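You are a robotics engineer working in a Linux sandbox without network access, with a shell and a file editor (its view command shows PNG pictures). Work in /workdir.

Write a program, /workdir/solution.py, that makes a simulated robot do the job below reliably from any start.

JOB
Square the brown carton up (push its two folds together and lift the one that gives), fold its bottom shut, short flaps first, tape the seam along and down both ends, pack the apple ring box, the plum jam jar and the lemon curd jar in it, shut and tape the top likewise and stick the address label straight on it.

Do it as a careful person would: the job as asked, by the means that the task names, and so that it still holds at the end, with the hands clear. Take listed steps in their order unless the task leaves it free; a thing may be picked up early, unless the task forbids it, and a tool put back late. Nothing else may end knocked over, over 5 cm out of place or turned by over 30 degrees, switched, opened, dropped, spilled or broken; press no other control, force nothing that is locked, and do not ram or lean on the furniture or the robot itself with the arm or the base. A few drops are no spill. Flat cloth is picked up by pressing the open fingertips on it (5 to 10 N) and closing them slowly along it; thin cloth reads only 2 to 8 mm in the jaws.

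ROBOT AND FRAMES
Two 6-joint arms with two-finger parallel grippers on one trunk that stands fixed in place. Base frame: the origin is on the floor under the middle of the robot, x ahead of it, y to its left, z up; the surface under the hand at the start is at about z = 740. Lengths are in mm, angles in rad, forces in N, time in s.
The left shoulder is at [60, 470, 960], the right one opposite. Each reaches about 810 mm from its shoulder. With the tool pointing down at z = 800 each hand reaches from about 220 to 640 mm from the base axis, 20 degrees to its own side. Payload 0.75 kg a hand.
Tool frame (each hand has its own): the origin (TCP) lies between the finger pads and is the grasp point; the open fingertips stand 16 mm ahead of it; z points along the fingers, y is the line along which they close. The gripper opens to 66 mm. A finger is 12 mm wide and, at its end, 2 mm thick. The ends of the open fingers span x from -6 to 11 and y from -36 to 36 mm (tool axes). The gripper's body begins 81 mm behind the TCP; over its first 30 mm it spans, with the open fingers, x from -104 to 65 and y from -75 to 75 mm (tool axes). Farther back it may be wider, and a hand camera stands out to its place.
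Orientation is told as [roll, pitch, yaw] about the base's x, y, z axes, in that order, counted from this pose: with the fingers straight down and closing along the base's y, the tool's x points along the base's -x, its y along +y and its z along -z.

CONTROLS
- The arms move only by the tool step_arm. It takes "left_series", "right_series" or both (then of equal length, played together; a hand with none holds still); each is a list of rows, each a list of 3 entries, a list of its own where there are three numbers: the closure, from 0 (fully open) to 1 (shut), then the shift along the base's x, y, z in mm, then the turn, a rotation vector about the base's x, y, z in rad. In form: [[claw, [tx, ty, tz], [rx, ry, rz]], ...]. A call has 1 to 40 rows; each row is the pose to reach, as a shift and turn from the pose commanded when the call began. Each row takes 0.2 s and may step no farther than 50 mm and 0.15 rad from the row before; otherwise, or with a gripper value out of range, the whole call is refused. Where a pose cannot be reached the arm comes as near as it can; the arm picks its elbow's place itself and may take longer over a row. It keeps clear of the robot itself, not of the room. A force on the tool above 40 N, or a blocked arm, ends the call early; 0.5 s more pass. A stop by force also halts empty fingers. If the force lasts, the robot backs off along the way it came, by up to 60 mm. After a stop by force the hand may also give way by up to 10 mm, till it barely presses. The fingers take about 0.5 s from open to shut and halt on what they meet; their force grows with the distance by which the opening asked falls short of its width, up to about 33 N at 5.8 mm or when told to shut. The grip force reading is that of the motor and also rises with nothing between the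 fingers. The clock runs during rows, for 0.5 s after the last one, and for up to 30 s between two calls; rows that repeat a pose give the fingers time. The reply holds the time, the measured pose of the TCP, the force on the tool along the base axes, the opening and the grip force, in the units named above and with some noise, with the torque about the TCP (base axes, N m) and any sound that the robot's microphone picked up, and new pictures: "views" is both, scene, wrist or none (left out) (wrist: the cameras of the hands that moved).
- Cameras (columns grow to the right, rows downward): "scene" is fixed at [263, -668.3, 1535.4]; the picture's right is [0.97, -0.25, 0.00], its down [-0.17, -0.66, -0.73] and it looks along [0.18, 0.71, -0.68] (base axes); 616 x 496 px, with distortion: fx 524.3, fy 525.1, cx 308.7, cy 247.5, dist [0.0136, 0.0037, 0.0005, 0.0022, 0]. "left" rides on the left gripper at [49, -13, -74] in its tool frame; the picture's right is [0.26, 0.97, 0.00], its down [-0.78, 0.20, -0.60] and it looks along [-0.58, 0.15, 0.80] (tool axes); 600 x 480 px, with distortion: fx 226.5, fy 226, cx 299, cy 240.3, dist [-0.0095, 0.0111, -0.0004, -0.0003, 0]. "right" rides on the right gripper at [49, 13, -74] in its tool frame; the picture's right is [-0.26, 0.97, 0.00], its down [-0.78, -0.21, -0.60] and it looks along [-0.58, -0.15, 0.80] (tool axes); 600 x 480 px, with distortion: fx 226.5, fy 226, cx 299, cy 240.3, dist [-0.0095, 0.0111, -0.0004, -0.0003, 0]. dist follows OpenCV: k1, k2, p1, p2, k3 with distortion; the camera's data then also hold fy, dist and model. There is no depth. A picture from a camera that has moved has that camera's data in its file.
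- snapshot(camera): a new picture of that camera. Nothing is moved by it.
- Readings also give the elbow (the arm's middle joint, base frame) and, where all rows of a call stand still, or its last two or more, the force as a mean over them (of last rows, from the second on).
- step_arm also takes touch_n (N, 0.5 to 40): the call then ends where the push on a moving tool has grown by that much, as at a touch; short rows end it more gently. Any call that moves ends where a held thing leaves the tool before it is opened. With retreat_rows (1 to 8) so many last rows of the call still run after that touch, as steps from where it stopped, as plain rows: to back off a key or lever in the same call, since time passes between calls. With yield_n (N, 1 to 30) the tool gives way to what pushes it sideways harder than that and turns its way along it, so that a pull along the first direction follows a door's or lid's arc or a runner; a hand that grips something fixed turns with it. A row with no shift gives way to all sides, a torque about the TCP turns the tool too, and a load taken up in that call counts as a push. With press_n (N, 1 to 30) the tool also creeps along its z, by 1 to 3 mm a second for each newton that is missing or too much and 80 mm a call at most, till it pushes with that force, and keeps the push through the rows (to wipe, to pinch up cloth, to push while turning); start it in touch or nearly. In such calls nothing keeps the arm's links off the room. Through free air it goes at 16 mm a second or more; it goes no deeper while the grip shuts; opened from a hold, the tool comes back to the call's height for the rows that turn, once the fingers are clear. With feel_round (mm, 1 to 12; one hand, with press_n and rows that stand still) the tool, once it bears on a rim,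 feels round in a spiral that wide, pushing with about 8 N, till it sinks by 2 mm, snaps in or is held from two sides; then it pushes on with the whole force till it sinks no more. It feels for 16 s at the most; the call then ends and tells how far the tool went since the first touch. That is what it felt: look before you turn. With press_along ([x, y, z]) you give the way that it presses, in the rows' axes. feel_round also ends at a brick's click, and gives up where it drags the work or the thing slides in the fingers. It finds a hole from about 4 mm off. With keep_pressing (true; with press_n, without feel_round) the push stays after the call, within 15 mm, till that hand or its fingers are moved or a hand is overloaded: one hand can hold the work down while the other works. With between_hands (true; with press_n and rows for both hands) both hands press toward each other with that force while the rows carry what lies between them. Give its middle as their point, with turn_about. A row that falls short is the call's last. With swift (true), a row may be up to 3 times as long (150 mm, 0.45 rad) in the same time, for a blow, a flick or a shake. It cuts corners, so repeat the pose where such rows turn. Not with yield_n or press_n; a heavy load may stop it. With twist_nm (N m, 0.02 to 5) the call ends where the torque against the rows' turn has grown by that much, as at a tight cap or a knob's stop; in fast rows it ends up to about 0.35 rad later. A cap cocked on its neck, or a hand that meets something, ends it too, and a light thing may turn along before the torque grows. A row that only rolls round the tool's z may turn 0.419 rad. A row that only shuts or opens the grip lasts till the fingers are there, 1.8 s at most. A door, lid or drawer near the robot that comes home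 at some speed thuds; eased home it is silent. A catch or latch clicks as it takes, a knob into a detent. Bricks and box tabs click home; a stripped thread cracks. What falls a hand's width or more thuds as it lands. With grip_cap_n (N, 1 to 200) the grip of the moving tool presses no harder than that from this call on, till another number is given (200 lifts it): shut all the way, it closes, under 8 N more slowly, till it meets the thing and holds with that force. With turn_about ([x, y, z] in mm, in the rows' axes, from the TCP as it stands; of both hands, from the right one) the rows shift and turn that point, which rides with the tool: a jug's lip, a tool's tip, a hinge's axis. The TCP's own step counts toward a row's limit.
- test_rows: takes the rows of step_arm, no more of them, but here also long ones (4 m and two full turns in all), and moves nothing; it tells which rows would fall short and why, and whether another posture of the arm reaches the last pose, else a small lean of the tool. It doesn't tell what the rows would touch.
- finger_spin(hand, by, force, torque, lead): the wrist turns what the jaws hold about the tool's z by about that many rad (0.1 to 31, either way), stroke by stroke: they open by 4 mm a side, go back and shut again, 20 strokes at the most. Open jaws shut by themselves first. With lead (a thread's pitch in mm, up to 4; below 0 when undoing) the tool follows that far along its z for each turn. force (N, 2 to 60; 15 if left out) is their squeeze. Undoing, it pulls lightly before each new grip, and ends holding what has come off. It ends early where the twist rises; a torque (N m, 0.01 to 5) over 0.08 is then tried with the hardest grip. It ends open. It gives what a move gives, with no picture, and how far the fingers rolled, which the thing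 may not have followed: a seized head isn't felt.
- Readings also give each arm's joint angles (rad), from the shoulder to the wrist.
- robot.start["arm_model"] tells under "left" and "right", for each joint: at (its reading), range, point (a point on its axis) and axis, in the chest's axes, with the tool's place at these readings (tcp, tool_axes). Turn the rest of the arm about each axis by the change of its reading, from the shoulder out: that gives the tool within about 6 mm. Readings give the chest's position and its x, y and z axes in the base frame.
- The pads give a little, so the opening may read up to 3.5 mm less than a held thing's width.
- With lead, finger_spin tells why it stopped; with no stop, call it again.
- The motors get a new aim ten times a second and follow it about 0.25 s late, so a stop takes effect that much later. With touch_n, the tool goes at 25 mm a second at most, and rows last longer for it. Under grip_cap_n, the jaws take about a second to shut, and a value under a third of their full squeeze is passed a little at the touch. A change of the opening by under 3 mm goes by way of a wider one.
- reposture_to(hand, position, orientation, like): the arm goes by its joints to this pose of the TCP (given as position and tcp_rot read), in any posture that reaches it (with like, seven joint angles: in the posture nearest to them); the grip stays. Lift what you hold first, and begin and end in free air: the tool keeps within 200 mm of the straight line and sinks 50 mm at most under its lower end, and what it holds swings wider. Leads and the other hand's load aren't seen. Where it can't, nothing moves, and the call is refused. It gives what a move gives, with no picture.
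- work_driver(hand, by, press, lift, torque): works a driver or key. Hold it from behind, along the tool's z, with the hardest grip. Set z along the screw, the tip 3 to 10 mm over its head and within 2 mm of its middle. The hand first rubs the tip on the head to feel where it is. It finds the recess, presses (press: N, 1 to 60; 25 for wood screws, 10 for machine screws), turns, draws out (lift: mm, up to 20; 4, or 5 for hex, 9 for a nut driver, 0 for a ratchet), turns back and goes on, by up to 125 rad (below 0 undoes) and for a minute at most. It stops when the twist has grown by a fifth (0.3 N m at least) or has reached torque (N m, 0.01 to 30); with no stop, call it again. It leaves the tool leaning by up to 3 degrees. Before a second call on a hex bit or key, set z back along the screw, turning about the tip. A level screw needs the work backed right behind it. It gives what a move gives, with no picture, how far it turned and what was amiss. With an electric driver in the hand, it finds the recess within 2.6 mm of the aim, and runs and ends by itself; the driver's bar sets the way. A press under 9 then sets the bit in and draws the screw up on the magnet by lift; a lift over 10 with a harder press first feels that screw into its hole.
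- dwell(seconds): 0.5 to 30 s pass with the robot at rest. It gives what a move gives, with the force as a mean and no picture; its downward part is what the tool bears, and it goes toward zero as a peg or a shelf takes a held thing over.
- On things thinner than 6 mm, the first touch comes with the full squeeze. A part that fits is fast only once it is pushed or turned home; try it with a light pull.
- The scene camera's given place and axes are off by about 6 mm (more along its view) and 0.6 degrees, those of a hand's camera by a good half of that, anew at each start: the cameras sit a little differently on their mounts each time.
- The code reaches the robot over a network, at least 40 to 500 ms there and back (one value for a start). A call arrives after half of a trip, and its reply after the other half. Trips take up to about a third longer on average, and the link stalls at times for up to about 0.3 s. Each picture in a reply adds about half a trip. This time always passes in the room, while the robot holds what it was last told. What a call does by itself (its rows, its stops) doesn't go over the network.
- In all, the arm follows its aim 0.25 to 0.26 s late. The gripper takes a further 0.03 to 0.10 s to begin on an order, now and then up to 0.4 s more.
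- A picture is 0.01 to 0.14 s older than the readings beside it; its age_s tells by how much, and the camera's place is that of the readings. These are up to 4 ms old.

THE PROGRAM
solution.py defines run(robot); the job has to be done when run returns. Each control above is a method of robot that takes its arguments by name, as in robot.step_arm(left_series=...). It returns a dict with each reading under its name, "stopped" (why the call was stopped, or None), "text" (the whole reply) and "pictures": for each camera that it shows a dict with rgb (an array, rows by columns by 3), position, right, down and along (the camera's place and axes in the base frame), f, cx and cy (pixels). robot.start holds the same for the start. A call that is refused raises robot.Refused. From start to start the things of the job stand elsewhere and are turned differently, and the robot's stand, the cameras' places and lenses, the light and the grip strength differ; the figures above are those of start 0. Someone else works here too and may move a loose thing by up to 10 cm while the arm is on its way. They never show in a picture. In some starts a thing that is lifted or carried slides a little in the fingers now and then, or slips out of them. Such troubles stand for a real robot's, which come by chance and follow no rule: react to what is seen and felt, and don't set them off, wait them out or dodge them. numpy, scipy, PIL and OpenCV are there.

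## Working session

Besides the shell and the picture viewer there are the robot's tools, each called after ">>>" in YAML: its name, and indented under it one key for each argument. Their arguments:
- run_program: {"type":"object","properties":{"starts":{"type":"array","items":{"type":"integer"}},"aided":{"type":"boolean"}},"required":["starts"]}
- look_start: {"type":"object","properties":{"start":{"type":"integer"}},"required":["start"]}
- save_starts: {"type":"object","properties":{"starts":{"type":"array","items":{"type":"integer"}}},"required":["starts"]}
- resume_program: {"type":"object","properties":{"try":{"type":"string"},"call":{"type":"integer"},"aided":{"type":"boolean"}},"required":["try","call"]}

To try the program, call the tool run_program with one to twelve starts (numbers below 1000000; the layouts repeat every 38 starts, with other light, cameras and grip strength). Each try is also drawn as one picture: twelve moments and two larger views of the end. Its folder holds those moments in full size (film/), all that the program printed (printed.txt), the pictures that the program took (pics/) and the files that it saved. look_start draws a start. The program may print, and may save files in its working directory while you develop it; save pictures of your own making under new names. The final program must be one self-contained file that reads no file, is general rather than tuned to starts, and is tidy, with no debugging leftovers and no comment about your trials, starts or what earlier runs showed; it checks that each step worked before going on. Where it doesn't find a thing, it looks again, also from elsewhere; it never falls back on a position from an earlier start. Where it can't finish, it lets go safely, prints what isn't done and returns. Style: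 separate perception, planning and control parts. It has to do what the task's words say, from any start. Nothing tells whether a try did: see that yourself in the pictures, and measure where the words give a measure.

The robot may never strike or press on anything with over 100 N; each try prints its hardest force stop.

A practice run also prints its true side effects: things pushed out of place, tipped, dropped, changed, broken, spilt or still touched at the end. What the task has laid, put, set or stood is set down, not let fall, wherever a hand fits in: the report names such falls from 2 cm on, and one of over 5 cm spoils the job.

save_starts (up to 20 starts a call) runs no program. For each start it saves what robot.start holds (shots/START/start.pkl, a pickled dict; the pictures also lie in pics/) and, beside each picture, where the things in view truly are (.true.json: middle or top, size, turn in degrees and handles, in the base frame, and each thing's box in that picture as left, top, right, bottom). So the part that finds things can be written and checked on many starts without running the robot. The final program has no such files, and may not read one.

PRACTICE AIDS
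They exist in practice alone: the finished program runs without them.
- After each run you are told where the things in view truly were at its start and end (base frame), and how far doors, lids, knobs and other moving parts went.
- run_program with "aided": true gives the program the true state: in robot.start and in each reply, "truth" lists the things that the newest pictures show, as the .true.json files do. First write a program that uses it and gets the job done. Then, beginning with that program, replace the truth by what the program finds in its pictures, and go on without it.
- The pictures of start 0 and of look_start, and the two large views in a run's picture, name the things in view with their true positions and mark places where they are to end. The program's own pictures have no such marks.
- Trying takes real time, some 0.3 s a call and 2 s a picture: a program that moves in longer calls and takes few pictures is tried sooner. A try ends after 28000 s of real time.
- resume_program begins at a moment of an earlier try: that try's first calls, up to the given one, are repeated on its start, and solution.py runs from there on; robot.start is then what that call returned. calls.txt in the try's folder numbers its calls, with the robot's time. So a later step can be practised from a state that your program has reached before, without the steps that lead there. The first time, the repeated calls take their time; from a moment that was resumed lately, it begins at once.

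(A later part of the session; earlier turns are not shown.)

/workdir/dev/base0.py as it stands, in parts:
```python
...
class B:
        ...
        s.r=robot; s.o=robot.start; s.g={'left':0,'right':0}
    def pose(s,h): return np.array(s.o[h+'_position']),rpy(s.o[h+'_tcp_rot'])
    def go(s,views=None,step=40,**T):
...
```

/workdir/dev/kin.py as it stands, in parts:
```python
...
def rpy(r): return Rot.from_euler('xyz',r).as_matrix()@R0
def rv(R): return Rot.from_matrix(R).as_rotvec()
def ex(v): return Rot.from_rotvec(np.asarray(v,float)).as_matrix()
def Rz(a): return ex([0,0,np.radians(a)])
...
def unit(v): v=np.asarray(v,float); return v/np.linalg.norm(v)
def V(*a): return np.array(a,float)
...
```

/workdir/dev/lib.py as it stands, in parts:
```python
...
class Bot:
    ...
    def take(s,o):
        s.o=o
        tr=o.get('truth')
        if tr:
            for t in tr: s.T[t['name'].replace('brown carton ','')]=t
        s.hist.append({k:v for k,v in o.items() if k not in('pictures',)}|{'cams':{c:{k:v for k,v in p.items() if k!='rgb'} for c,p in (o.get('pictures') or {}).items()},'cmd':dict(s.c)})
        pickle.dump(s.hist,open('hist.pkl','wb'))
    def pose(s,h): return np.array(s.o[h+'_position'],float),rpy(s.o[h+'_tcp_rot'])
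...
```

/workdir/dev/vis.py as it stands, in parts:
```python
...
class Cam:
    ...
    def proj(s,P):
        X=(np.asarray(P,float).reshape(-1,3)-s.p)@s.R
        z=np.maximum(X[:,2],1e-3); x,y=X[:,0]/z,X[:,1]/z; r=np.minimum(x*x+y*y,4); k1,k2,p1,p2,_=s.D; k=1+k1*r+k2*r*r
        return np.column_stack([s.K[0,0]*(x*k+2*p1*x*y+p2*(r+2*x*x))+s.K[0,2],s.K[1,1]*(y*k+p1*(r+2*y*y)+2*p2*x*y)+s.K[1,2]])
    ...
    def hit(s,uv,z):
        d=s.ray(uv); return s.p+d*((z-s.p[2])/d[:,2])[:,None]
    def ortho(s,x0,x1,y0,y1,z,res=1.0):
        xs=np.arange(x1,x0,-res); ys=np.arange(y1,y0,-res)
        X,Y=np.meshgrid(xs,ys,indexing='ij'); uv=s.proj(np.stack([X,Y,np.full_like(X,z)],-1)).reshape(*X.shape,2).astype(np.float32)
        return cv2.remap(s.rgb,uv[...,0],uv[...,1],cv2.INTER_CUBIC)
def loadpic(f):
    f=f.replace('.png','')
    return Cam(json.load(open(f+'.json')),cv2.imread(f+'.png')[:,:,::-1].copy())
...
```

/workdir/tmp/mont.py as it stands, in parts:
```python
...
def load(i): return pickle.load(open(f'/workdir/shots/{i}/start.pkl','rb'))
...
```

View /workdir/tmp/a.png

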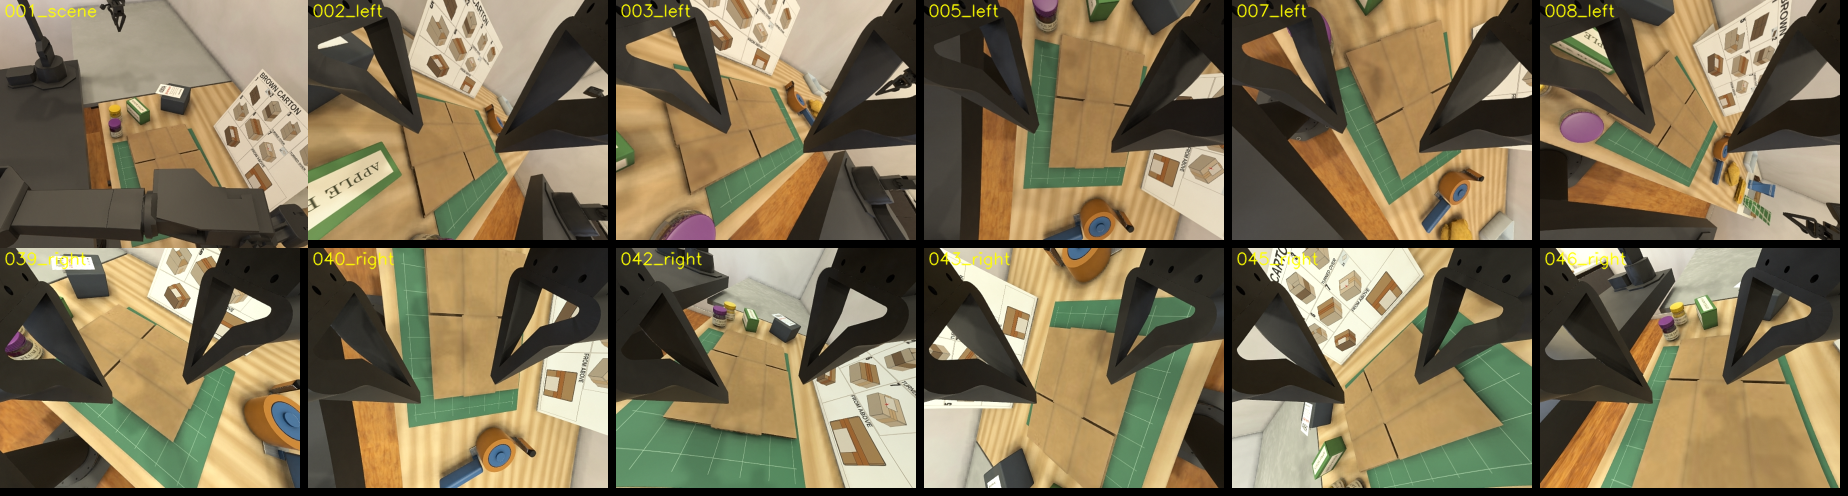

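```bash
cd /workdir/dev; cat > cal.py <<'E'
from vis import *
from scipy.optimize import least_squares
from scipy.ndimage import map_coordinates as mc
import copy,sys
def samp(im,uv): return mc(im,[uv[...,1],uv[...,0]],order=1,mode='nearest')
def chans(rgb):
    f=rgb.astype(np.float32); s=f.sum(2)+10
    g=(f[...,1]-f[...,0])/s; dark=(f.max(2)<75)&(g<0.05)
    return g,f.mean(2),cv2.dilate(cv2.morphologyEx(dark.astype(np.uint8),cv2.MORPH_OPEN,np.ones((7,7))),np.ones((7,7)))>0
def seg(a,b,d=8):
    a,b=np.array(a,float),np.array(b,float); n=max(2,int(np.linalg.norm(b-a)/d)); t=(np.arange(n)+.5)/n
    return a+t[:,None]*(b-a),np.tile(unit(b-a),(n,1))
def fr(x,y,a): return V(x,y,0),Rz(a)
def moved(c,x):
    d=copy.copy(c); d.p=c.p+x[:3]; d.R=ex(x[3:]/300)@c.R; return d
MATP=[];K=[]
for a,b in[((-170,-210),(170,-210)),((170,-210),(170,210)),((170,210),(-170,210)),((-170,210),(-170,-210))]:
    MATP.append(seg(a+(741,),b+(741,))); K+=[0]*len(MATP[-1][0])
for y in range(-175,176,50): MATP.append(seg((-153,y,742),(153,y,742))); K+=[1]*len(MATP[-1][0])
for x in range(-150,151,50): MATP.append(seg((x,-193,742),(x,193,742))); K+=[1]*len(MATP[-1][0])
MP,MT=(np.vstack(z) for z in zip(*MATP)); MK=np.array(K)
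SP,ST=(np.vstack(z) for z in zip(seg((55,52,753),(55,124,753),5),seg((55,-52,753),(55,-124,753),5)))
def on_carton(P,c,car,m):
    d=P-c.p; Q=c.p+d*((752-c.p[2])/d[:,2])[:,None]; r=np.zeros(len(P),bool)
    for X in(P,Q):
        L=(X-car[0])@car[1]; r|=(abs(L[:,0]-80)<185+m)&(abs(L[:,1])<128+m)
    return r
def coarse(c,mat,car):
    g,y,dark=chans(c.rgb); G=(g>0.04).astype(np.float32)
    X,Y=np.meshgrid(np.arange(-230,231,8.),np.arange(-270,271,8.)); L=np.column_stack([X.ravel(),Y.ravel(),np.full(X.size,742.)])
    P=L@mat[1].T+mat[0]; e=((abs(L[:,0])<170)&(abs(L[:,1])<210)&~on_carton(P,c,car,0)).astype(float)
    x=np.zeros(6); w=(~dark).astype(np.float32)
    for sg in(10,5,2.5):
        W=cv2.GaussianBlur(w,(0,0),sg); B=cv2.GaussianBlur(G*w,(0,0),sg)/(W+1e-3)
        uv=moved(c,x).proj(P); m=(uv[:,0]>0)&(uv[:,0]<g.shape[1])&(uv[:,1]>0)&(uv[:,1]<g.shape[0])&(samp(w,uv)>.5)
        E=cv2.GaussianBlur(e.reshape(X.shape),(0,0),sg*1.3/8+.2).ravel()
        x=least_squares(lambda x:np.r_[(samp(B,moved(c,x).proj(P[m]))-E[m]),x[:3]/8,x[3:]/60],x,diff_step=None,x_scale=5,max_nfev=25,jac=lambda x:np.column_stack([(np.r_[(samp(B,moved(c,x+d).proj(P[m]))-samp(B,moved(c,x-d).proj(P[m]))),2*d[:3]/8,2*d[3:]/60]) for d in np.eye(6)*.5])).x
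    return x
def edges(c,ch,mat,car,r):
    g,y,dark=ch
    P=np.vstack([MP@mat[1].T+mat[0],SP@car[1].T+car[0]]); T=np.vstack([MT@mat[1].T,ST@car[1].T]); K=np.r_[MK,np.full(len(SP),2)]
    uv=c.proj(P); t=c.proj(P+T)-uv; t/=np.linalg.norm(t,axis=1)[:,None]; n=np.column_stack([t[:,1],-t[:,0]])
    n*=np.sign(((c.proj(P+np.cross(T,[0,0,1]))-uv)*n).sum(1))[:,None]
    s=np.arange(-r-3,r+3.1,.5); U=uv[:,None,None]+s[None,:,None,None]*n[:,None,None]+np.array([-1.5,0,1.5])[None,None,:,None]*t[:,None,None]
    good=(U.min((1,2,3))>1)&(U[...,0].max((1,2))<g.shape[1]-2)&(U[...,1].max((1,2))<g.shape[0]-2)&((P-c.p)@c.R[:,2]>30)&(~on_carton(P,c,car,5)|(K==2))&(samp(dark.astype(np.float32),U).max((1,2))<.1)
    G=samp(g,U).mean(2); Y=np.log(samp(y,U).mean(2)+5); R=samp(c.rgb[...,0].astype(np.float32),U).mean(2); R=R/(R.mean(1,keepdims=True)+5)
    step=(R[:,8:-4]-R[:,4:-8])*((G[:,:-12]>.03)&(G[:,12:]<.0))/.25
    ridge=Y[:,6:-6]-np.maximum(Y[:,2:-10],Y[:,10:-2]); val=np.minimum(Y[:,:-12],Y[:,12:])-Y[:,6:-6]
    S=np.where(K[:,None]==0,step,np.where(K[:,None]==1,ridge/.05*((G[:,:-12]>.04)&(G[:,12:]>.04)),val/.25))
    i=np.clip(S.argmax(1),1,S.shape[1]-2); k=np.arange(len(i)); a,b,d=S[k,i-1],S[k,i],S[k,i+1]
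    off=s[6:-6][i]+np.clip(.25*(a-d)/np.minimum(a-2*b+d,-1e-6),-.3,.3)
    good&=(b>1)&(S.argmax(1)==i)
    return np.where(good)[0],(uv+off[:,None]*n)[good],n[good]
def pts(mat,car): return np.vstack([MP@mat[1].T+mat[0],SP@car[1].T+car[0]])
def fine(c,x,mat,car):
    ch=chans(c.rgb); P=pts(mat,car)
    for r in(7,5,3,2):
        i,uv,n=edges(moved(c,x),ch,mat,car,r)
        f=lambda x:np.r_[((moved(c,x).proj(P[i])-uv)*n).sum(1),x/300]
        s=least_squares(f,x,loss='soft_l1',f_scale=.4); x=s.x
    return x,(i,uv,n),np.median(abs(s.fun)),np.sqrt(np.diag(np.linalg.inv(s.jac.T@s.jac)))*.3
if __name__=='__main__':
    np.set_printoptions(precision=1,suppress=True,linewidth=200)
    d='../data/cal%s/'%sys.argv[1]; Hs=pickle.load(open(d+'hist.pkl','rb'))
    T={}
    for h_ in Hs: T.update({t['name'][13:] or 'c':t for t in h_['truth'] if 'carton' in t['name']})
    o=V(*T['c']['centre']); w=V(*T['back wall']['pivot'])-o; car=fr(o[0],o[1],np.degrees(np.arctan2(w[1],w[0])))
    sc=loadpic(d+'000_scene'); g=chans(sc.ortho(200,700,-550,200,742,2))[0]>.05; g[:,:int((200-car[0][1]-130)/2)]=0
    g=cv2.morphologyEx(g.astype(np.uint8),cv2.MORPH_OPEN,np.ones((3,3))); ys,xs=np.nonzero(g); (cx,cy),wh,an=cv2.minAreaRect(np.column_stack([xs,ys])); print(wh,an)
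    m=V(700-2*cy,200-2*cx,-((an+45)%90-45))
    m=V(*map(float,sys.argv[2:5])) if len(sys.argv)>2 else m
    fs=sorted(glob.glob(d+'*t.png'))[2:]; O=[h for h in Hs[1:] if 'left' in h['cams'] or 'right' in h['cams']]
    cams=[loadpic(f) for f in fs]; X=[coarse(c,fr(*m),car) for c in cams]
    for it in range(3):
        F=[fine(c,x,fr(*m),car) for c,x in zip(cams,X)]; X=[f[0] for f in F]
        # slide mat+cameras together so that the slots agree
        if it<2:
            sl=[];
            for c,x in zip(cams,X):
                i,uv,n=edges(moved(c,x),chans(c.rgb),fr(*m),car,9); k=i>=len(MP)
                if k.sum()>10: sl.append((moved(c,x).hit(uv[k],753)-car[0])@car[1])
            sl=np.vstack(sl); a=np.median(sl[sl[:,1]>0],0); e=np.median(sl[sl[:,1]<0],0); print('slots',a,e)
            da=np.degrees((a[0]-e[0])/(a[1]-e[1])); du=55-(a[0]+e[0])/2; dv=-(np.percentile(sl[:,1],99)+np.percentile(sl[:,1],1))/2
            sh=car[1]@V(du,0,0); m=m+V(sh[0],sh[1],da); X=[x+np.r_[sh,0,0,0] for x in X]; print(m)
    out=[]
    for f,c,r,o in zip(fs,cams,F,O):
        h='left' if 'left' in f else 'right'; t=moved(c,r[0]); p=np.array(o[h+'_position']); dR=t.R@c.R.T
        out.append(dict(h=h,cam=c,obs=r[1],o=o,x=r[0],sd=r[3],res=r[2])); c.rgb=None
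        if len(out)%4==0: print(h[0],len(r[1][0]),'%.2f'%r[2],'dTCP',t.p+dR@(p-c.p)-p,'rot(tool)',np.degrees(rv(dR))@rpy(o[h+'_tcp_rot']),'sd',r[3][:3])
    pickle.dump((out,m,car),open(d+'fit.pkl','wb'))
E
time python3 cal.py 0; python3 cal.py 1
```

```text
(170.0, 251.0) 90.0
slots [ 54.8  85.4 753. ] [ 55.6 -85.4 753. ]
[ 448.  -170.8   -0.3]
slots [ 55.   85.4 753. ] [ 55.3 -85.4 753. ]
[ 448.  -170.6   -0.4]
l 191 0.20 dTCP [ 8.7 10.4 -4.2] rot(tool) [ 2.4  0.5 -1.8] sd [0.4 0.2 0.5]
l 163 0.14 dTCP [ 6.9  3.7 -4.1] rot(tool) [ 2.  -3.2 -1.8] sd [0.4 0.2 0.6]
l 189 0.34 dTCP [ 13.1   9.4 -12.1] rot(tool) [ 0.6 -2.3 -1. ] sd [1.  0.5 0.7]
l 149 0.12 dTCP [  3.8 -31.1  -0.4] rot(tool) [-0.9 -2.1 -2. ] sd [0.2 0.1 0.3]
l 163 0.16 dTCP [  3.   13.1 -10.1] rot(tool) [ 3.7  0.1 -0.7] sd [1.2 0.4 0.8]
r 230 0.10 dTCP [  4.5 -22.8  -3. ] rot(tool) [-2.6 -0.9 -3.2] sd [0.2 0.4 0.1]
r 122 0.04 dTCP [  6.1 -21.6   3. ] rot(tool) [-0.7 -2.2 -2.5] sd [0.5 0.2 0.1]
r 204 0.15 dTCP [  8.7 -22.3   4. ] rot(tool) [-2.4  1.2 -2.5] sd [0.2 0.2 0.1]
r 153 0.21 dTCP [ 9.1 -7.1  8.4] rot(tool) [ 0.1 -1.8 -4.1] sd [0.2 0.5 0.3]
r 244 0.08 dTCP [  9.4 -23.6   3.9] rot(tool) [-2.6  0.5 -3.1] sd [0.3 0.2 0.1]
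r 187 0.10 dTCP [  5.8 -19.8   1.9] rot(tool) [-1.8 -1.3 -2. ] sd [0.6 0.4 0.3]
(164.0, 248.0) 90.0
slots [ 55.2  88.5 753. ] [ 55.1 -85.5 753. ]
[ 390.  -215.9    0.1]
slots [ 55.2  88.5 753. ] [ 55.1 -85.4 753. ]
[ 390.  -215.7    0.1]
l 67 0.05 dTCP [-2.1 58.8  5. ] rot(tool) [-2.9  1.5 -1.6] sd [1.6 1.3 1. ]
l 164 0.08 dTCP [ -5.2 -67.9  -1.2] rot(tool) [-2.7 -0.4 -1.4] sd [0.4 0.4 0.4]
l 205 0.11 dTCP [ -5.9 -62.2  -0.6] rot(tool) [-1.   2.8 -1.2] sd [0.7 0.3 0.4]
l 83 0.28 dTCP [-23.8  25.4   4.2] rot(tool) [-5.5 -9.8 -4.9] sd [1.9 1.2 0.8]
l 138 0.10 dTCP [-4.8 -9.5 -1.8] rot(tool) [ 0.1  2.7 -0.8] sd [0.5 0.3 0.5]
r 153 0.11 dTCP [-1.7 30.7  4.6] rot(tool) [ 0.6 -1.1  1.6] sd [0.9 0.4 0.3]
r 142 0.09 dTCP [-2.6 30.5  2.4] rot(tool) [ 0.8 -1.1  1.7] sd [0.7 0.2 0.1]
r 125 0.10 dTCP [-0.3 36.8  4.1] rot(tool) [-0.6 -0.4  1.4] sd [0.8 0.3 0.1]
r 181 0.08 dTCP [  1.4 -63.8   3.1] rot(tool) [-0.7 -0.5  1.6] sd [0.4 0.4 0.2]
r 132 0.15 dTCP [ -5.6 -68.    3.3] rot(tool) [ 1.1 -0.7  1.2] sd [1.3 0.3 0.4]
r 161 0.11 dTCP [ -3.9 -69.8   2.9] rot(tool) [ 1.4 -0.2  1.5] sd [0.7 0.3 0.3]
real	0m57.558s
user	1m3.754s
sys	0m4.872s
```

```bash
cd /workdir/dev; python3 - <<'E'
from cal import *
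for s in (0,1):
    sc=loadpic(f'../data/cal{s}/000_scene'); im=sc.ortho(200,700,-550,200,742,1); g=chans(im)[0]>.05
    ys,xs=np.nonzero(g[:,300:]); print(700-np.percentile(ys,[.1,99.9]),200-300-np.percentile(xs,99.9))
    im=sc.ortho(200,700,-550,200,753,1).mean(2); print(200-(200+np.argmin(im[(240 if s==0 else 380)-(0 if s else -50):][:40,200:400].mean(0))))
E
python3 cal.py 0 440 -150 0; python3 cal.py 1 390 -190 0
```

```text
[619. 278.] -421.0
-53
[554. 225.] -462.0
-167
(170.0, 251.0) 90.0
slots [ 56.1  85.5 753. ] [ 57.1 -85.5 753. ]
[ 440.  -148.4   -0.3]
slots [ 55.6  85.5 753. ] [ 55.5 -85.4 753. ]
[ 440.  -147.9   -0.3]
l 235 0.16 dTCP [-0.2  0.4 -4.7] rot(tool) [ 0.7 -1.3 -2.1] sd [0.3 0.2 0.3]
l 224 0.25 dTCP [-0.7 -5.3 -3. ] rot(tool) [ 0.4 -1.9 -2. ] sd [0.2 0.2 0.3]
l 224 0.14 dTCP [-0.1 -3.6 -4.5] rot(tool) [-1.2 -1.4 -2.3] sd [0.6 0.3 0.5]
l 167 0.16 dTCP [-4.8 -7.9 -2. ] rot(tool) [-0.9 -2.2 -2.3] sd [0.3 0.1 0.5]
l 202 0.10 dTCP [ 2.  -1.5 -3.2] rot(tool) [ 0.5 -1.1 -2.5] sd [0.9 0.3 0.4]
r 247 0.11 dTCP [-3.4 -0.1 -2.9] rot(tool) [-2.5 -0.9 -3.3] sd [0.2 0.3 0.1]
r 157 0.04 dTCP [-2.   1.2  3. ] rot(tool) [-0.7 -2.2 -2.7] sd [0.4 0.2 0.1]
r 233 0.13 dTCP [0.5 0.4 4. ] rot(tool) [-2.3  1.2 -2.6] sd [0.2 0.2 0.1]
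r 234 0.09 dTCP [ 4.7 -1.3  4.6] rot(tool) [-1.7 -2.2 -3.6] sd [0.1 0.1 0.1]
r 271 0.08 dTCP [ 1.  -0.6  3.9] rot(tool) [-2.4  0.5 -3.2] sd [0.3 0.2 0.1]
r 214 0.11 dTCP [-2.3  2.7  1.7] rot(tool) [-1.7 -1.4 -2.1] sd [0.5 0.3 0.3]
(164.0, 248.0) 90.0
slots [ 54.6  86.3 753. ] [ 55.2 -85.5 753. ]
[ 390.  -190.1   -0.2]
slots [ 54.3  85.4 753. ] [ 55.1 -85.5 753. ]
[ 390.  -190.4   -0.5]
l 113 0.05 dTCP [-1.6  5.5  4.5] rot(tool) [-3.2  1.8 -1.1] sd [0.8 0.4 0.4]
l 183 0.08 dTCP [ -3.9 -43.6  -1.2] rot(tool) [-3.2 -0.3 -1.1] sd [0.4 0.4 0.4]
l 223 0.14 dTCP [ -4.5 -36.7  -0.9] rot(tool) [-1.1  3.2 -0.8] sd [0.6 0.2 0.4]
l 160 0.07 dTCP [5.3 5.6 1.3] rot(tool) [-3.4  1.9 -2.3] sd [1.5 0.3 0.3]
l 168 0.12 dTCP [ -3.4 -35.4  -1.8] rot(tool) [ 0.1  3.  -0.2] sd [0.4 0.1 0.4]
r 233 0.12 dTCP [ -4.2 -43.6   4.3] rot(tool) [ 0.3 -1.6  1.8] sd [0.5 0.3 0.2]
r 200 0.12 dTCP [ -4.9 -44.3   2.4] rot(tool) [ 0.5 -1.6  1.8] sd [0.4 0.2 0.1]
r 178 0.12 dTCP [ -0.1 -38.1   4. ] rot(tool) [-0.7 -0.5  1.9] sd [0.3 0.2 0.1]
r 207 0.07 dTCP [  0.9 -39.4   3.1] rot(tool) [-1.1 -0.4  2. ] sd [0.3 0.4 0.2]
r 136 0.15 dTCP [ -6.9 -42.2   3.4] rot(tool) [ 1.  -0.6  1.8] sd [1.3 0.3 0.4]
r 164 0.11 dTCP [ -6.3 -44.7   2.9] rot(tool) [ 1.4 -0.4  2. ] sd [0.7 0.3 0.3]
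```

```bash
cd /workdir/dev; python3 cal.py 1 390 -234 0 | head -6; cat > cal2.py <<'E'
from cal import *
np.set_printoptions(precision=2,suppress=True,linewidth=200)
def jac(h,q):
    p,R=fk(h,q); J=[]
    for i in range(6):
        d=np.zeros(6); d[i]=1e-5; p1,R1=fk(h,q+d); J.append(np.r_[(p1-p),rv(R1@R.T)]/1e-5)
    return np.array(J).T
def grav(h,q):
    def U(q):
        p,R,e,w=fk(h,q,True); return 9.81e-3*(0.8*(SH[h]+.67*(e-SH[h]))[2]+0.32*(e+.35*(w-e))[2]+0.41*(e+.85*(w-e))[2]+0.115*(w+R[:,2]*45)[2]+0.6*(w+R@V(-12,0,105))[2])
    return -np.array([(U(q+d)-U(q-d))/2e-4 for d in np.eye(6)*1e-4])
def data(s,h):
    out,m,car=pickle.load(open(f'../data/cal{s}/fit.pkl','rb')); D=[]
    for r in out:
        if r['h']!=h or r['res']>.22 or len(r['obs'][0])<100 or np.abs(r['x'][:3]).max()>25: continue
        o=r['o']; q=np.delete(o[h+'_joint angles'],2); p=np.array(o[h+'_position']); R=rpy(o[h+'_tcp_rot']); J=jac(h,q)
        t=moved(r['cam'],r['x']); dR=t.R@r['cam'].R.T; e=np.r_[t.p+dR@(p-r['cam'].p)-p,rv(dR)]
        qc=ik(h,*o['cmd'][h]); tau=(J*V(1e-3,1e-3,1e-3,1,1,1)[:,None]).T@np.r_[o[h+'_wrist_force'],o[h+'_moment']]
        D.append(dict(q=q,R=R,p=p,J=J,e=e,dq=np.linalg.solve(J,e),g=grav(h,q),tau=tau,lag=q-qc,r=r))
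    return D
if __name__=='__main__':
  for s in(0,1):
    for h in('left','right'):
        D=data(s,h); dq=np.degrees([d['dq'] for d in D]); G=np.array([d['g'] for d in D]); Tq=np.array([d['tau'] for d in D]); L=np.array([d['lag'] for d in D])
        print(s,h,len(D),'mean',dq.mean(0),'sd',dq.std(0))
        print('   K',[round(np.polyfit(L[:,j],Tq[:,j],1)[0],1) for j in range(6)],'corr',V(*[np.corrcoef(L[:,j],Tq[:,j])[0,1] for j in range(6)]),'max tau',abs(Tq-np.median(Tq,0)).max(0),'lag deg mean',np.degrees(L.mean(0)),'sd',np.degrees(L.std(0)))
        if s==0 and h=='right':
            for d in sorted(D,key=lambda d:d['q'][4]): print(np.degrees(d['dq']),d['q'],d['g'],np.degrees(d['lag']))
E
python3 cal2.py
```

```text
(164.0, 248.0) 90.0
slots [ 55.   86.2 753. ] [ 54.8 -90.5 753. ]
[ 390.  -234.1    0.1]
slots [ 55.   86.2 753. ] [ 54.9 -90.6 753. ]
[ 390.  -234.1    0.1]
l 67 0.05 dTCP [-2.  40.4  5. ] rot(tool) [-2.9  1.6 -1.6] sd [1.6 1.3 1. ]
0 left 21 mean [ 0.66 -0.7   1.86  0.   -3.03  2.13] sd [0.21 0.59 1.19 0.72 0.73 1.01]
   K [np.float64(-16.8), np.float64(9.0), np.float64(64.1), np.float64(0.7), np.float64(2.8), np.float64(-0.4)] corr [-0.15  0.33  0.61  0.08  0.04 -0.23] max tau [1.63 0.93 2.37 0.41 2.16 0.07] lag deg mean [-0.12  0.54  0.44  0.12  0.07  0.09] sd [0.38 0.8  0.66 1.26 0.8  1.04]
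0 right 22 mean [-0.95 -0.25  0.15  2.21  0.41 -3.41] sd [0.27 0.33 0.57 0.26 0.38 0.42]
   K [np.float64(-37.3), np.float64(0.1), np.float64(24.6), np.float64(-1.3), np.float64(-5.1), np.float64(-0.3)] corr [-0.39  0.01  0.35 -0.11 -0.11 -0.16] max tau [0.91 1.15 2.96 0.39 2.16 0.06] lag deg mean [-0.25  0.24 -0.18  0.42  0.9   0.38] sd [0.33 0.95 1.17 1.01 1.27 0.92]
[-1.17 -0.73  0.84  2.94  0.25 -4.34] [0.53 0.03 2.21 1.04 0.53 0.56] [-0.    4.44  3.08 -0.18  0.07  0.04] [ 0.18 -0.11  0.13 -0.68 -0.47  1.15]
[-0.46 -0.85  1.04  1.6  -0.51 -2.82] [0.88 0.01 1.85 0.35 0.55 1.69] [-0.    4.97  3.77 -0.05  0.41  0.04] [ 0.52  0.68 -0.37 -2.6   0.05  2.85]
[-0.56 -0.38 -0.09  1.89  0.76 -2.79] [ 0.41  0.14  1.87  0.04  0.76 -1.51] [-0.    5.35  3.37 -0.08  0.24 -0.03] [-0.25  1.32 -1.73  0.61  3.29 -0.59]
[-0.93 -1.04  1.3   2.43 -0.35 -3.74] [0.59 0.07 1.78 0.71 0.9  1.65] [-0.    5.16  3.59 -0.28  0.15  0.01] [ 0.47  0.52 -0.58 -2.14  0.01  2.11]
[-1.32 -0.52  0.66  2.44  0.45 -3.95] [ 0.35 -0.01  2.07  1.16  0.99  0.23] [-0.    4.41  3.33 -0.42 -0.1   0.05] [ 0.1  -0.01 -0.18 -0.11 -0.12  0.64]
[-1.3  -0.31  0.38  2.34  0.43 -3.8 ] [ 0.26  0.29  1.81  0.84  1.12 -0.03] [-0.    5.87  3.11 -0.37 -0.08  0.05] [-0.39 -0.9   1.28  0.9   0.19 -0.05]
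[-0.88 -0.2  -0.52  1.88  1.02 -2.88] [ 0.13  0.04  2.05  0.53  1.14 -1.35] [-0.    4.41  3.03 -0.32 -0.07  0.02] [-0.55  1.27 -1.58  0.25  3.03  0.61]
[-1.32 -0.11 -0.17  1.81  0.78 -3.23] [-0.04  0.18  2.17  0.94  1.23 -0.79] [-0.    4.61  2.41 -0.37 -0.32  0.06] [-0.17  0.29 -0.18  0.32  1.3   0.77]
[-1.28 -0.19  0.56  2.17  0.44 -3.92] [ 0.15  0.35  2.    1.29  1.31 -0.1 ] [-0.    5.62  2.51 -0.43 -0.4   0.05] [ 0.03 -1.34  0.67  0.62 -0.04  0.94]
[-0.98 -0.28  0.05  2.23  0.29 -3.38] [0.68 0.31 1.57 0.33 1.36 0.26] [-0.    6.19  3.3  -0.18 -0.01  0.02] [-0.48  0.67 -0.15  0.64  0.61 -0.2 ]
[-1.23 -0.44  0.95  2.41  0.1  -4.17] [0.26 0.55 1.49 1.04 1.36 0.15] [-0.    7.17  3.11 -0.49 -0.2   0.05] [-0.25 -1.    1.74  0.74 -0.25  0.  ]
[-0.65  0.13 -0.77  2.2   1.05 -3.23] [ 0.41 -0.08  1.75 -0.2   1.41 -0.92] [-0.    4.23  3.52  0.07  0.08 -0.01] [-0.83  1.34 -1.29  1.57  2.32 -1.12]
[-0.8  -0.12 -0.35  2.27  0.59 -3.24] [ 0.84  0.38  1.48 -0.13  1.49  0.04] [-0.    6.48  3.25  0.09 -0.07 -0.01] [-0.42 -0.72  0.62  1.28  0.77 -0.85]
[-1.   -0.31  0.32  2.24  0.09 -3.4 ] [0.62 0.46 1.42 0.41 1.59 0.59] [-0.    6.79  3.15 -0.22 -0.16  0.01] [-0.18  0.29  0.54  0.29 -0.29  0.09]
[-1.29  0.05  0.25  2.12  0.48 -3.69] [ 0.05  0.35  1.78  1.07  1.62 -0.03] [-0.    5.9   2.8  -0.5  -0.34  0.05] [-0.25  0.41  0.33  0.55  0.02  0.77]
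[-0.59 -0.24 -0.02  2.14  0.4  -3.  ] [ 0.65  0.75  0.93  0.07  1.67 -1.32] [-0.    8.16  3.32 -0.11 -0.12  0.02] [-0.37  1.09 -2.11  0.6   3.    0.24]
[-0.77 -0.12 -0.13  2.23  0.49 -3.12] [ 0.43  0.67  1.05  0.08  1.75 -1.26] [-0.    7.76  3.23 -0.12 -0.19  0.02] [-0.17  2.66 -2.49  0.72  3.05  0.26]
[-1.05  0.07 -0.06  2.06  0.42 -3.49] [ 0.05  0.68  1.55  0.76  1.82 -0.85] [-0.    6.94  2.36 -0.39 -0.47  0.06] [-0.57 -0.43  0.87  1.02  0.83  0.93]
[-1.02 -0.3   0.36  2.21  0.04 -3.41] [0.53 0.83 0.8  0.29 1.9  0.24] [-0.    8.36  3.27 -0.17 -0.18  0.01] [-0.41 -0.76  1.46  1.06 -0.34  0.49]
[-0.53  0.36 -0.73  2.28  0.81 -3.06] [ 1.05  0.64  1.2  -0.61  1.92 -0.65] [-0.    7.45  3.02  0.32 -0.31 -0.01] [-0.51  0.04 -0.85  1.22  1.33 -1.11]
[-0.99 -0.1  -0.03  2.3   0.25 -3.25] [0.69 0.67 0.91 0.37 1.92 0.29] [-0.    7.83  3.29 -0.22 -0.16  0.02] [-0.46 -0.79  1.15  1.11 -0.42  0.22]
[-0.86  0.2  -0.66  2.34  0.76 -3.1 ] [ 0.45  0.54  1.02  0.14  1.97 -1.01] [-0.    7.23  3.24 -0.15 -0.22  0.03] [-0.44  0.71 -1.2   1.21  2.    0.23]
1 left 9 mean [-0.58 -1.12  1.85 -1.45  1.79  1.54] sd [0.29 2.32 3.85 0.82 1.63 1.75]
   K [np.float64(-20.0), np.float64(4.8), np.float64(65.0), np.float64(-2.5), np.float64(-16.9), np.float64(0.6)] corr [-0.12  0.18  0.65 -0.16 -0.15  0.21] max tau [1.34 1.05 2.24 0.43 1.67 0.05] lag deg mean [-0.15  0.36  1.    0.16 -0.15 -0.08] sd [0.2  0.84 0.77 0.76 0.6  0.54]
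1 right 9 mean [ 0.65 -0.27 -0.86 -0.41 -0.04  2.69] sd [1.09 1.19 1.59 0.58 0.74 1.06]
   K [np.float64(43.3), np.float64(19.1), np.float64(118.9), np.float64(-15.2), np.float64(-48.9), np.float64(1.2)] corr [ 0.34  0.48  0.85 -0.53 -0.61  0.49] max tau [1.17 0.82 2.03 0.43 1.12 0.04] lag deg mean [-0.23 -0.49  0.46  0.62  0.17  0.3 ] sd [0.26 0.59 0.49 0.42 0.53 0.51]
```

```bash
cd /workdir/dev; python3 cal.py 1 390 -232 0 >/dev/null; cat > cal3.py <<'E'
from cal2 import *
def model(h,d,x,use):
    q=d['q']; dq=x[:6]*np.pi/180
    if 'g' in use: dq=dq+np.radians(x[6:12])*d['g']/V(1,3,3,.5,.5,.1)
    if 's' in use: dq=dq+np.radians(x[12:18])*np.tanh(d['g']/V(1,.3,.3,.05,.05,.02))
    if 'l' in use: dq=dq+np.radians(x[18:24])*d['tau']/V(1,1,1,.5,.5,.05)
    if 'k' in use: dq=dq+np.radians(x[18:24])*(q-V(.4,.3,1.6,0,1.3,0))
    p0,R0_=fk(h,q); p1,R1=fk(h,q+dq); dR=R1@R0_.T; p=d['p']+p1-p0; R=dR@d['R']
    if 'b' in use: p=p+x[30:33]
    c=d['r']['cam']; cp=(c.p-d['p'])@d['R']; cR=d['R'].T@c.R
    if 'm' in use: cp=cp+x[24:27]; cR=ex(np.radians(x[27:30]))@cR
    return p+R@cp,R@cR,p
def fit(s,h,use):
    D=data(s,h)
    def res(x):
        o=[]
        for d in D:
            t=moved(d['r']['cam'],d['r']['x']); cp,cR,p=model(h,d,x,use); dR=t.R@cR.T
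            o.append(np.r_[t.p+dR@(p-cp)-p,np.degrees(rv(dR))*4])
        return np.array(o)
    r=least_squares(lambda x:np.r_[res(x).ravel(),x*.1],np.zeros(33),loss='soft_l1'); E=res(r.x); x=r.x
    print(s,h,len(D),use,'med|e|',np.median(abs(E),0)/V(1,1,1,4,4,4),'off',x[:6],*[ (k,x[a:b]) for k,a,b in(('g',6,12),('s',12,18),('l',18,24),('k',18,24),('m',24,30),('b',30,33)) if k in use])
for s,h in((0,'right'),(0,'left'),(1,'right'),(1,'left')):
    for use in('m','mb','mbg','mbs','mbl','mbk') if s==0 else('m','mb'): fit(s,h,use)
E
python3 cal3.py | sed 's/array//g; s/  */ /g'
```

```text
0 right 22 m med|e| [0.48 0.48 0.47 0.08 0.1 0.05] off [-0.73 -0.22 0.3 2.1 0.09 -1.82] ('m', ([-0.47, -2.48, -2.46, -0.27, 0.03, -1.41]))
0 right 22 mb med|e| [0.19 0.2 0.19 0.05 0.06 0.01] off [-0.87 0.19 -0.3 2.07 0.26 -2.25] ('m', ([-1.42, -2.37, -1.93, -0.24, 0.05, -1.01])) ('b', ([-3.33, -0.55, 0.79]))
0 right 22 mbg med|e| [0.16 0.19 0.17 0.04 0.04 0.02] off [-0.85 0.34 -0.39 2.04 0.22 -2.12] ('g', ([-0. , -0.04, 0.06, -0.09, -0.07, -0.11])) ('m', ([-1.37, -2.46, -2.06, -0.24, 0.04, -1.12])) ('b', ([-3.54, -0.65, 0.97]))
0 right 22 mbs med|e| [0.2 0.22 0.19 0.05 0.05 0.01] off [-0.86 0.1 -0.14 2.06 0.24 -2.25] ('s', ([ 0. , 0.1 , -0.14, -0.03, -0.01, -0.03])) ('m', ([-1.39, -2.33, -2. , -0.24, 0.05, -0.99])) ('b', ([-3.31, -0.57, 0.78]))
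0 right 22 mbl med|e| [0.2 0.2 0.11 0.06 0.06 0.01] off [-0.86 0.22 -0.32 2.07 0.25 -2.27] ('l', ([-0.02, 0.03, -0.02, 0.01, 0.01, 0.01])) ('m', ([-1.44, -2.36, -1.85, -0.25, 0.06, -0.98])) ('b', ([-3.42, -0.68, 0.97]))
0 right 22 mbk med|e| [0.2 0.2 0.17 0.05 0.05 0.03] off [-0.86 0.29 -0.37 2.05 0.24 -2.13] ('k', ([-0.03, -0.06, 0.02, 0.06, 0.01, -0.04])) ('m', ([-1.42, -2.5 , -1.96, -0.24, 0.05, -1.15])) ('b', ([-3.7 , -0.74, 1.09]))
0 left 21 m med|e| [1.19 0.96 0.92 0.22 0.17 0.17] off [ 0.61 -0.68 1.28 -0.19 -2.71 -2.3 ] ('m', ([-1.79, -4.28, 1.7 , -0.13, 0.33, -4.77]))
0 left 21 mb med|e| [0.22 0.46 0.77 0.13 0.08 0.06] off [ 0.57 -0.11 -0.03 -0.38 -2.31 2.79] ('m', ([-2.28, -0.73, 3.2 , -0.09, 0.37, -0.07])) ('b', ([-4.5 , 4.78, -1.32]))
0 left 21 mbg med|e| [0.25 0.4 0.78 0.13 0.07 0.05] off [ 0.51 0.18 0.65 -0.35 -2.23 2.46] ('g', ([-0. , -0.05, -0.74, -0.03, -0.03, 0.03])) ('m', ([-2.47, -0.95, 3.28, -0.13, 0.33, -0.32])) ('b', ([-5.2 , 4.95, -0.86]))
0 left 21 mbs med|e| [0.26 0.35 0.79 0.12 0.07 0.06] off [ 0.55 -0.03 -0.04 -0.39 -2.3 2.63] ('s', ([-0. , -0.03, -0.04, -0.04, -0.04, 0.02])) ('m', ([-2.28, -0.85, 3.04, -0.1 , 0.36, -0.19])) ('b', ([-4.74, 4.72, -1.3 ]))
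0 left 21 mbl med|e| [0.23 0.41 0.82 0.12 0.08 0.04] off [ 0.54 -0.06 -0.1 -0.38 -2.28 2.83] ('l', ([ 0.04, 0.02, 0.03, -0.13, -0.04, -0.01])) ('m', ([-2.22, -0.7 , 2.92, -0.1 , 0.36, -0. ])) ('b', ([-4.81, 4.62, -1.4 ]))
0 left 21 mbk med|e| [0.25 0.43 0.75 0.12 0.05 0.04] off [ 0.61 0.13 -0.2 -0.34 -2.33 2.83] ('k', ([-0.1 , -0.05, 0.08, -0.01, 0. , -0.06])) ('m', ([-2.2 , -0.69, 3.18, -0.1 , 0.37, 0. ])) ('b', ([-5.05, 5.34, -0.39]))
1 right 10 m med|e| [0.96 0.73 0.54 0.07 0.26 0.05] off [ 0.33 0.69 -0.04 -0.12 -1.45 1.71] ('m', ([ 7.96, 3.85, -7.22, 0.21, -0.02, -0.17]))
1 right 10 mb med|e| [0.79 2.5 0.78 0.15 0.15 0.06] off [-0.38 1.88 -1.06 -0.27 -1.33 0.5 ] ('m', ([ 5. , 2.47, -8.22, 0.35, 0.13, 0.44])) ('b', ([-7.91, 7.26, 5.24]))
1 left 9 m med|e| [0.37 5.18 0.98 0.19 0.09 0.06] off [-0.09 -1.03 1.6 -1.23 1.55 -1.63] ('m', ([-2.17, 0.54, -2.54, -0.24, 0.44, -2.86]))
1 left 9 mb med|e| [0.52 2.63 1.73 0.09 0.21 0.09] off [ 1.13 -1.2 1.72 -1.22 1.3 0.35] ('m', ([-4.16, -1.77, 1.2 , -0.29, 0.04, -1.93])) ('b', ([ 9.84, 12.69, -0.02]))
```

```bash
cd /workdir/dev
cat > sv.py <<'E'
from cal2 import *
for s in(0,1):
  Hs=pickle.load(open(f'../data/cal{s}/hist.pkl','rb'))
  for h in('left','right'):
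    Q=[];C=[];S=[]
    for a,b in zip(Hs[1:],Hs[2:]):
        if h in b['cams']:
            q=np.delete(b[h+'_joint angles'],2); Q.append(q); C.append(b['cmd'][h]); S.append(q-np.delete(a[h+'_joint angles'],2))
    Q=np.array(Q);S=np.array(S);G=np.array([grav(h,q) for q in Q]); w=np.abs(S)>.06
    def lag(x): return np.degrees(Q-np.array([ik(h,p+x[:3],R@ex(x[3:6]/100)) for p,R in C]))
    def res(x): return ((lag(x)+np.sign(S)*(x[6:12]+x[18:24]*abs(G))-x[12:18]*G)*w).ravel()
    r=least_squares(lambda x:np.r_[res(x),x*.02],np.zeros(24),loss='soft_l1',f_scale=.1); x=r.x
    print(s,h,'off',x[:6],'band',x[6:12],'+/g',x[18:],'sag',x[12:18],'res',np.median(abs(res(x).reshape(-1,6)),0),Hs[0][h+'_tcp_rot'])
E
python3 sv.py | sed 's/  */ /g'
```

```text
0 left off [-0.28 0.06 6.48 1.28 -1.25 0.5 ] band [0.11 0.34 0.18 0.25 0.39 0.32] +/g [-0. 0.07 0.07 -0.46 -1.34 -2.23] sag [0. 0.18 0.13 0.61 0.84 3.88] res [0.08 0.07 0.07 0.09 0.07 0.08] [0.011, 0.009, 0.0]
0 right off [-0.74 -0.25 9.12 -2.14 -0.87 0.14] band [0.08 0.57 0.3 0.16 0.23 0.17] +/g [-0. 0.03 0.07 0. -0.41 0.47] sag [-0. 0.16 0.09 0.86 0.6 3.21] res [0.06 0.05 0.08 0.05 0.06 0.07] [-0.016, 0.007, 0.005]
1 left off [ 0.68 0.49 5.69 1.28 -1.08 -0.29] band [0.05 0.74 1.83 0. 0.09 0.01] +/g [-0. 0.01 -0.44 0.23 0.21 1.72] sag [ 0. 0.14 0.18 0.6 -0.18 -3.38] res [0.03 0.09 0.14 0.06 0.11 0.13] [0.012, 0.009, -0.002]
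1 right off [ 0.58 -0.36 9.11 -2.01 -1.13 0.18] band [0.06 0.56 0.45 0.22 0.08 0.09] +/g [ 0. 0.03 -0.01 -0.2 0.5 0.13] sag [-0. 0.17 0.14 0.66 0.48 -0.92] res [0.1 0.07 0.12 0.06 0.09 0.08] [-0.016, 0.009, 0.004]
```

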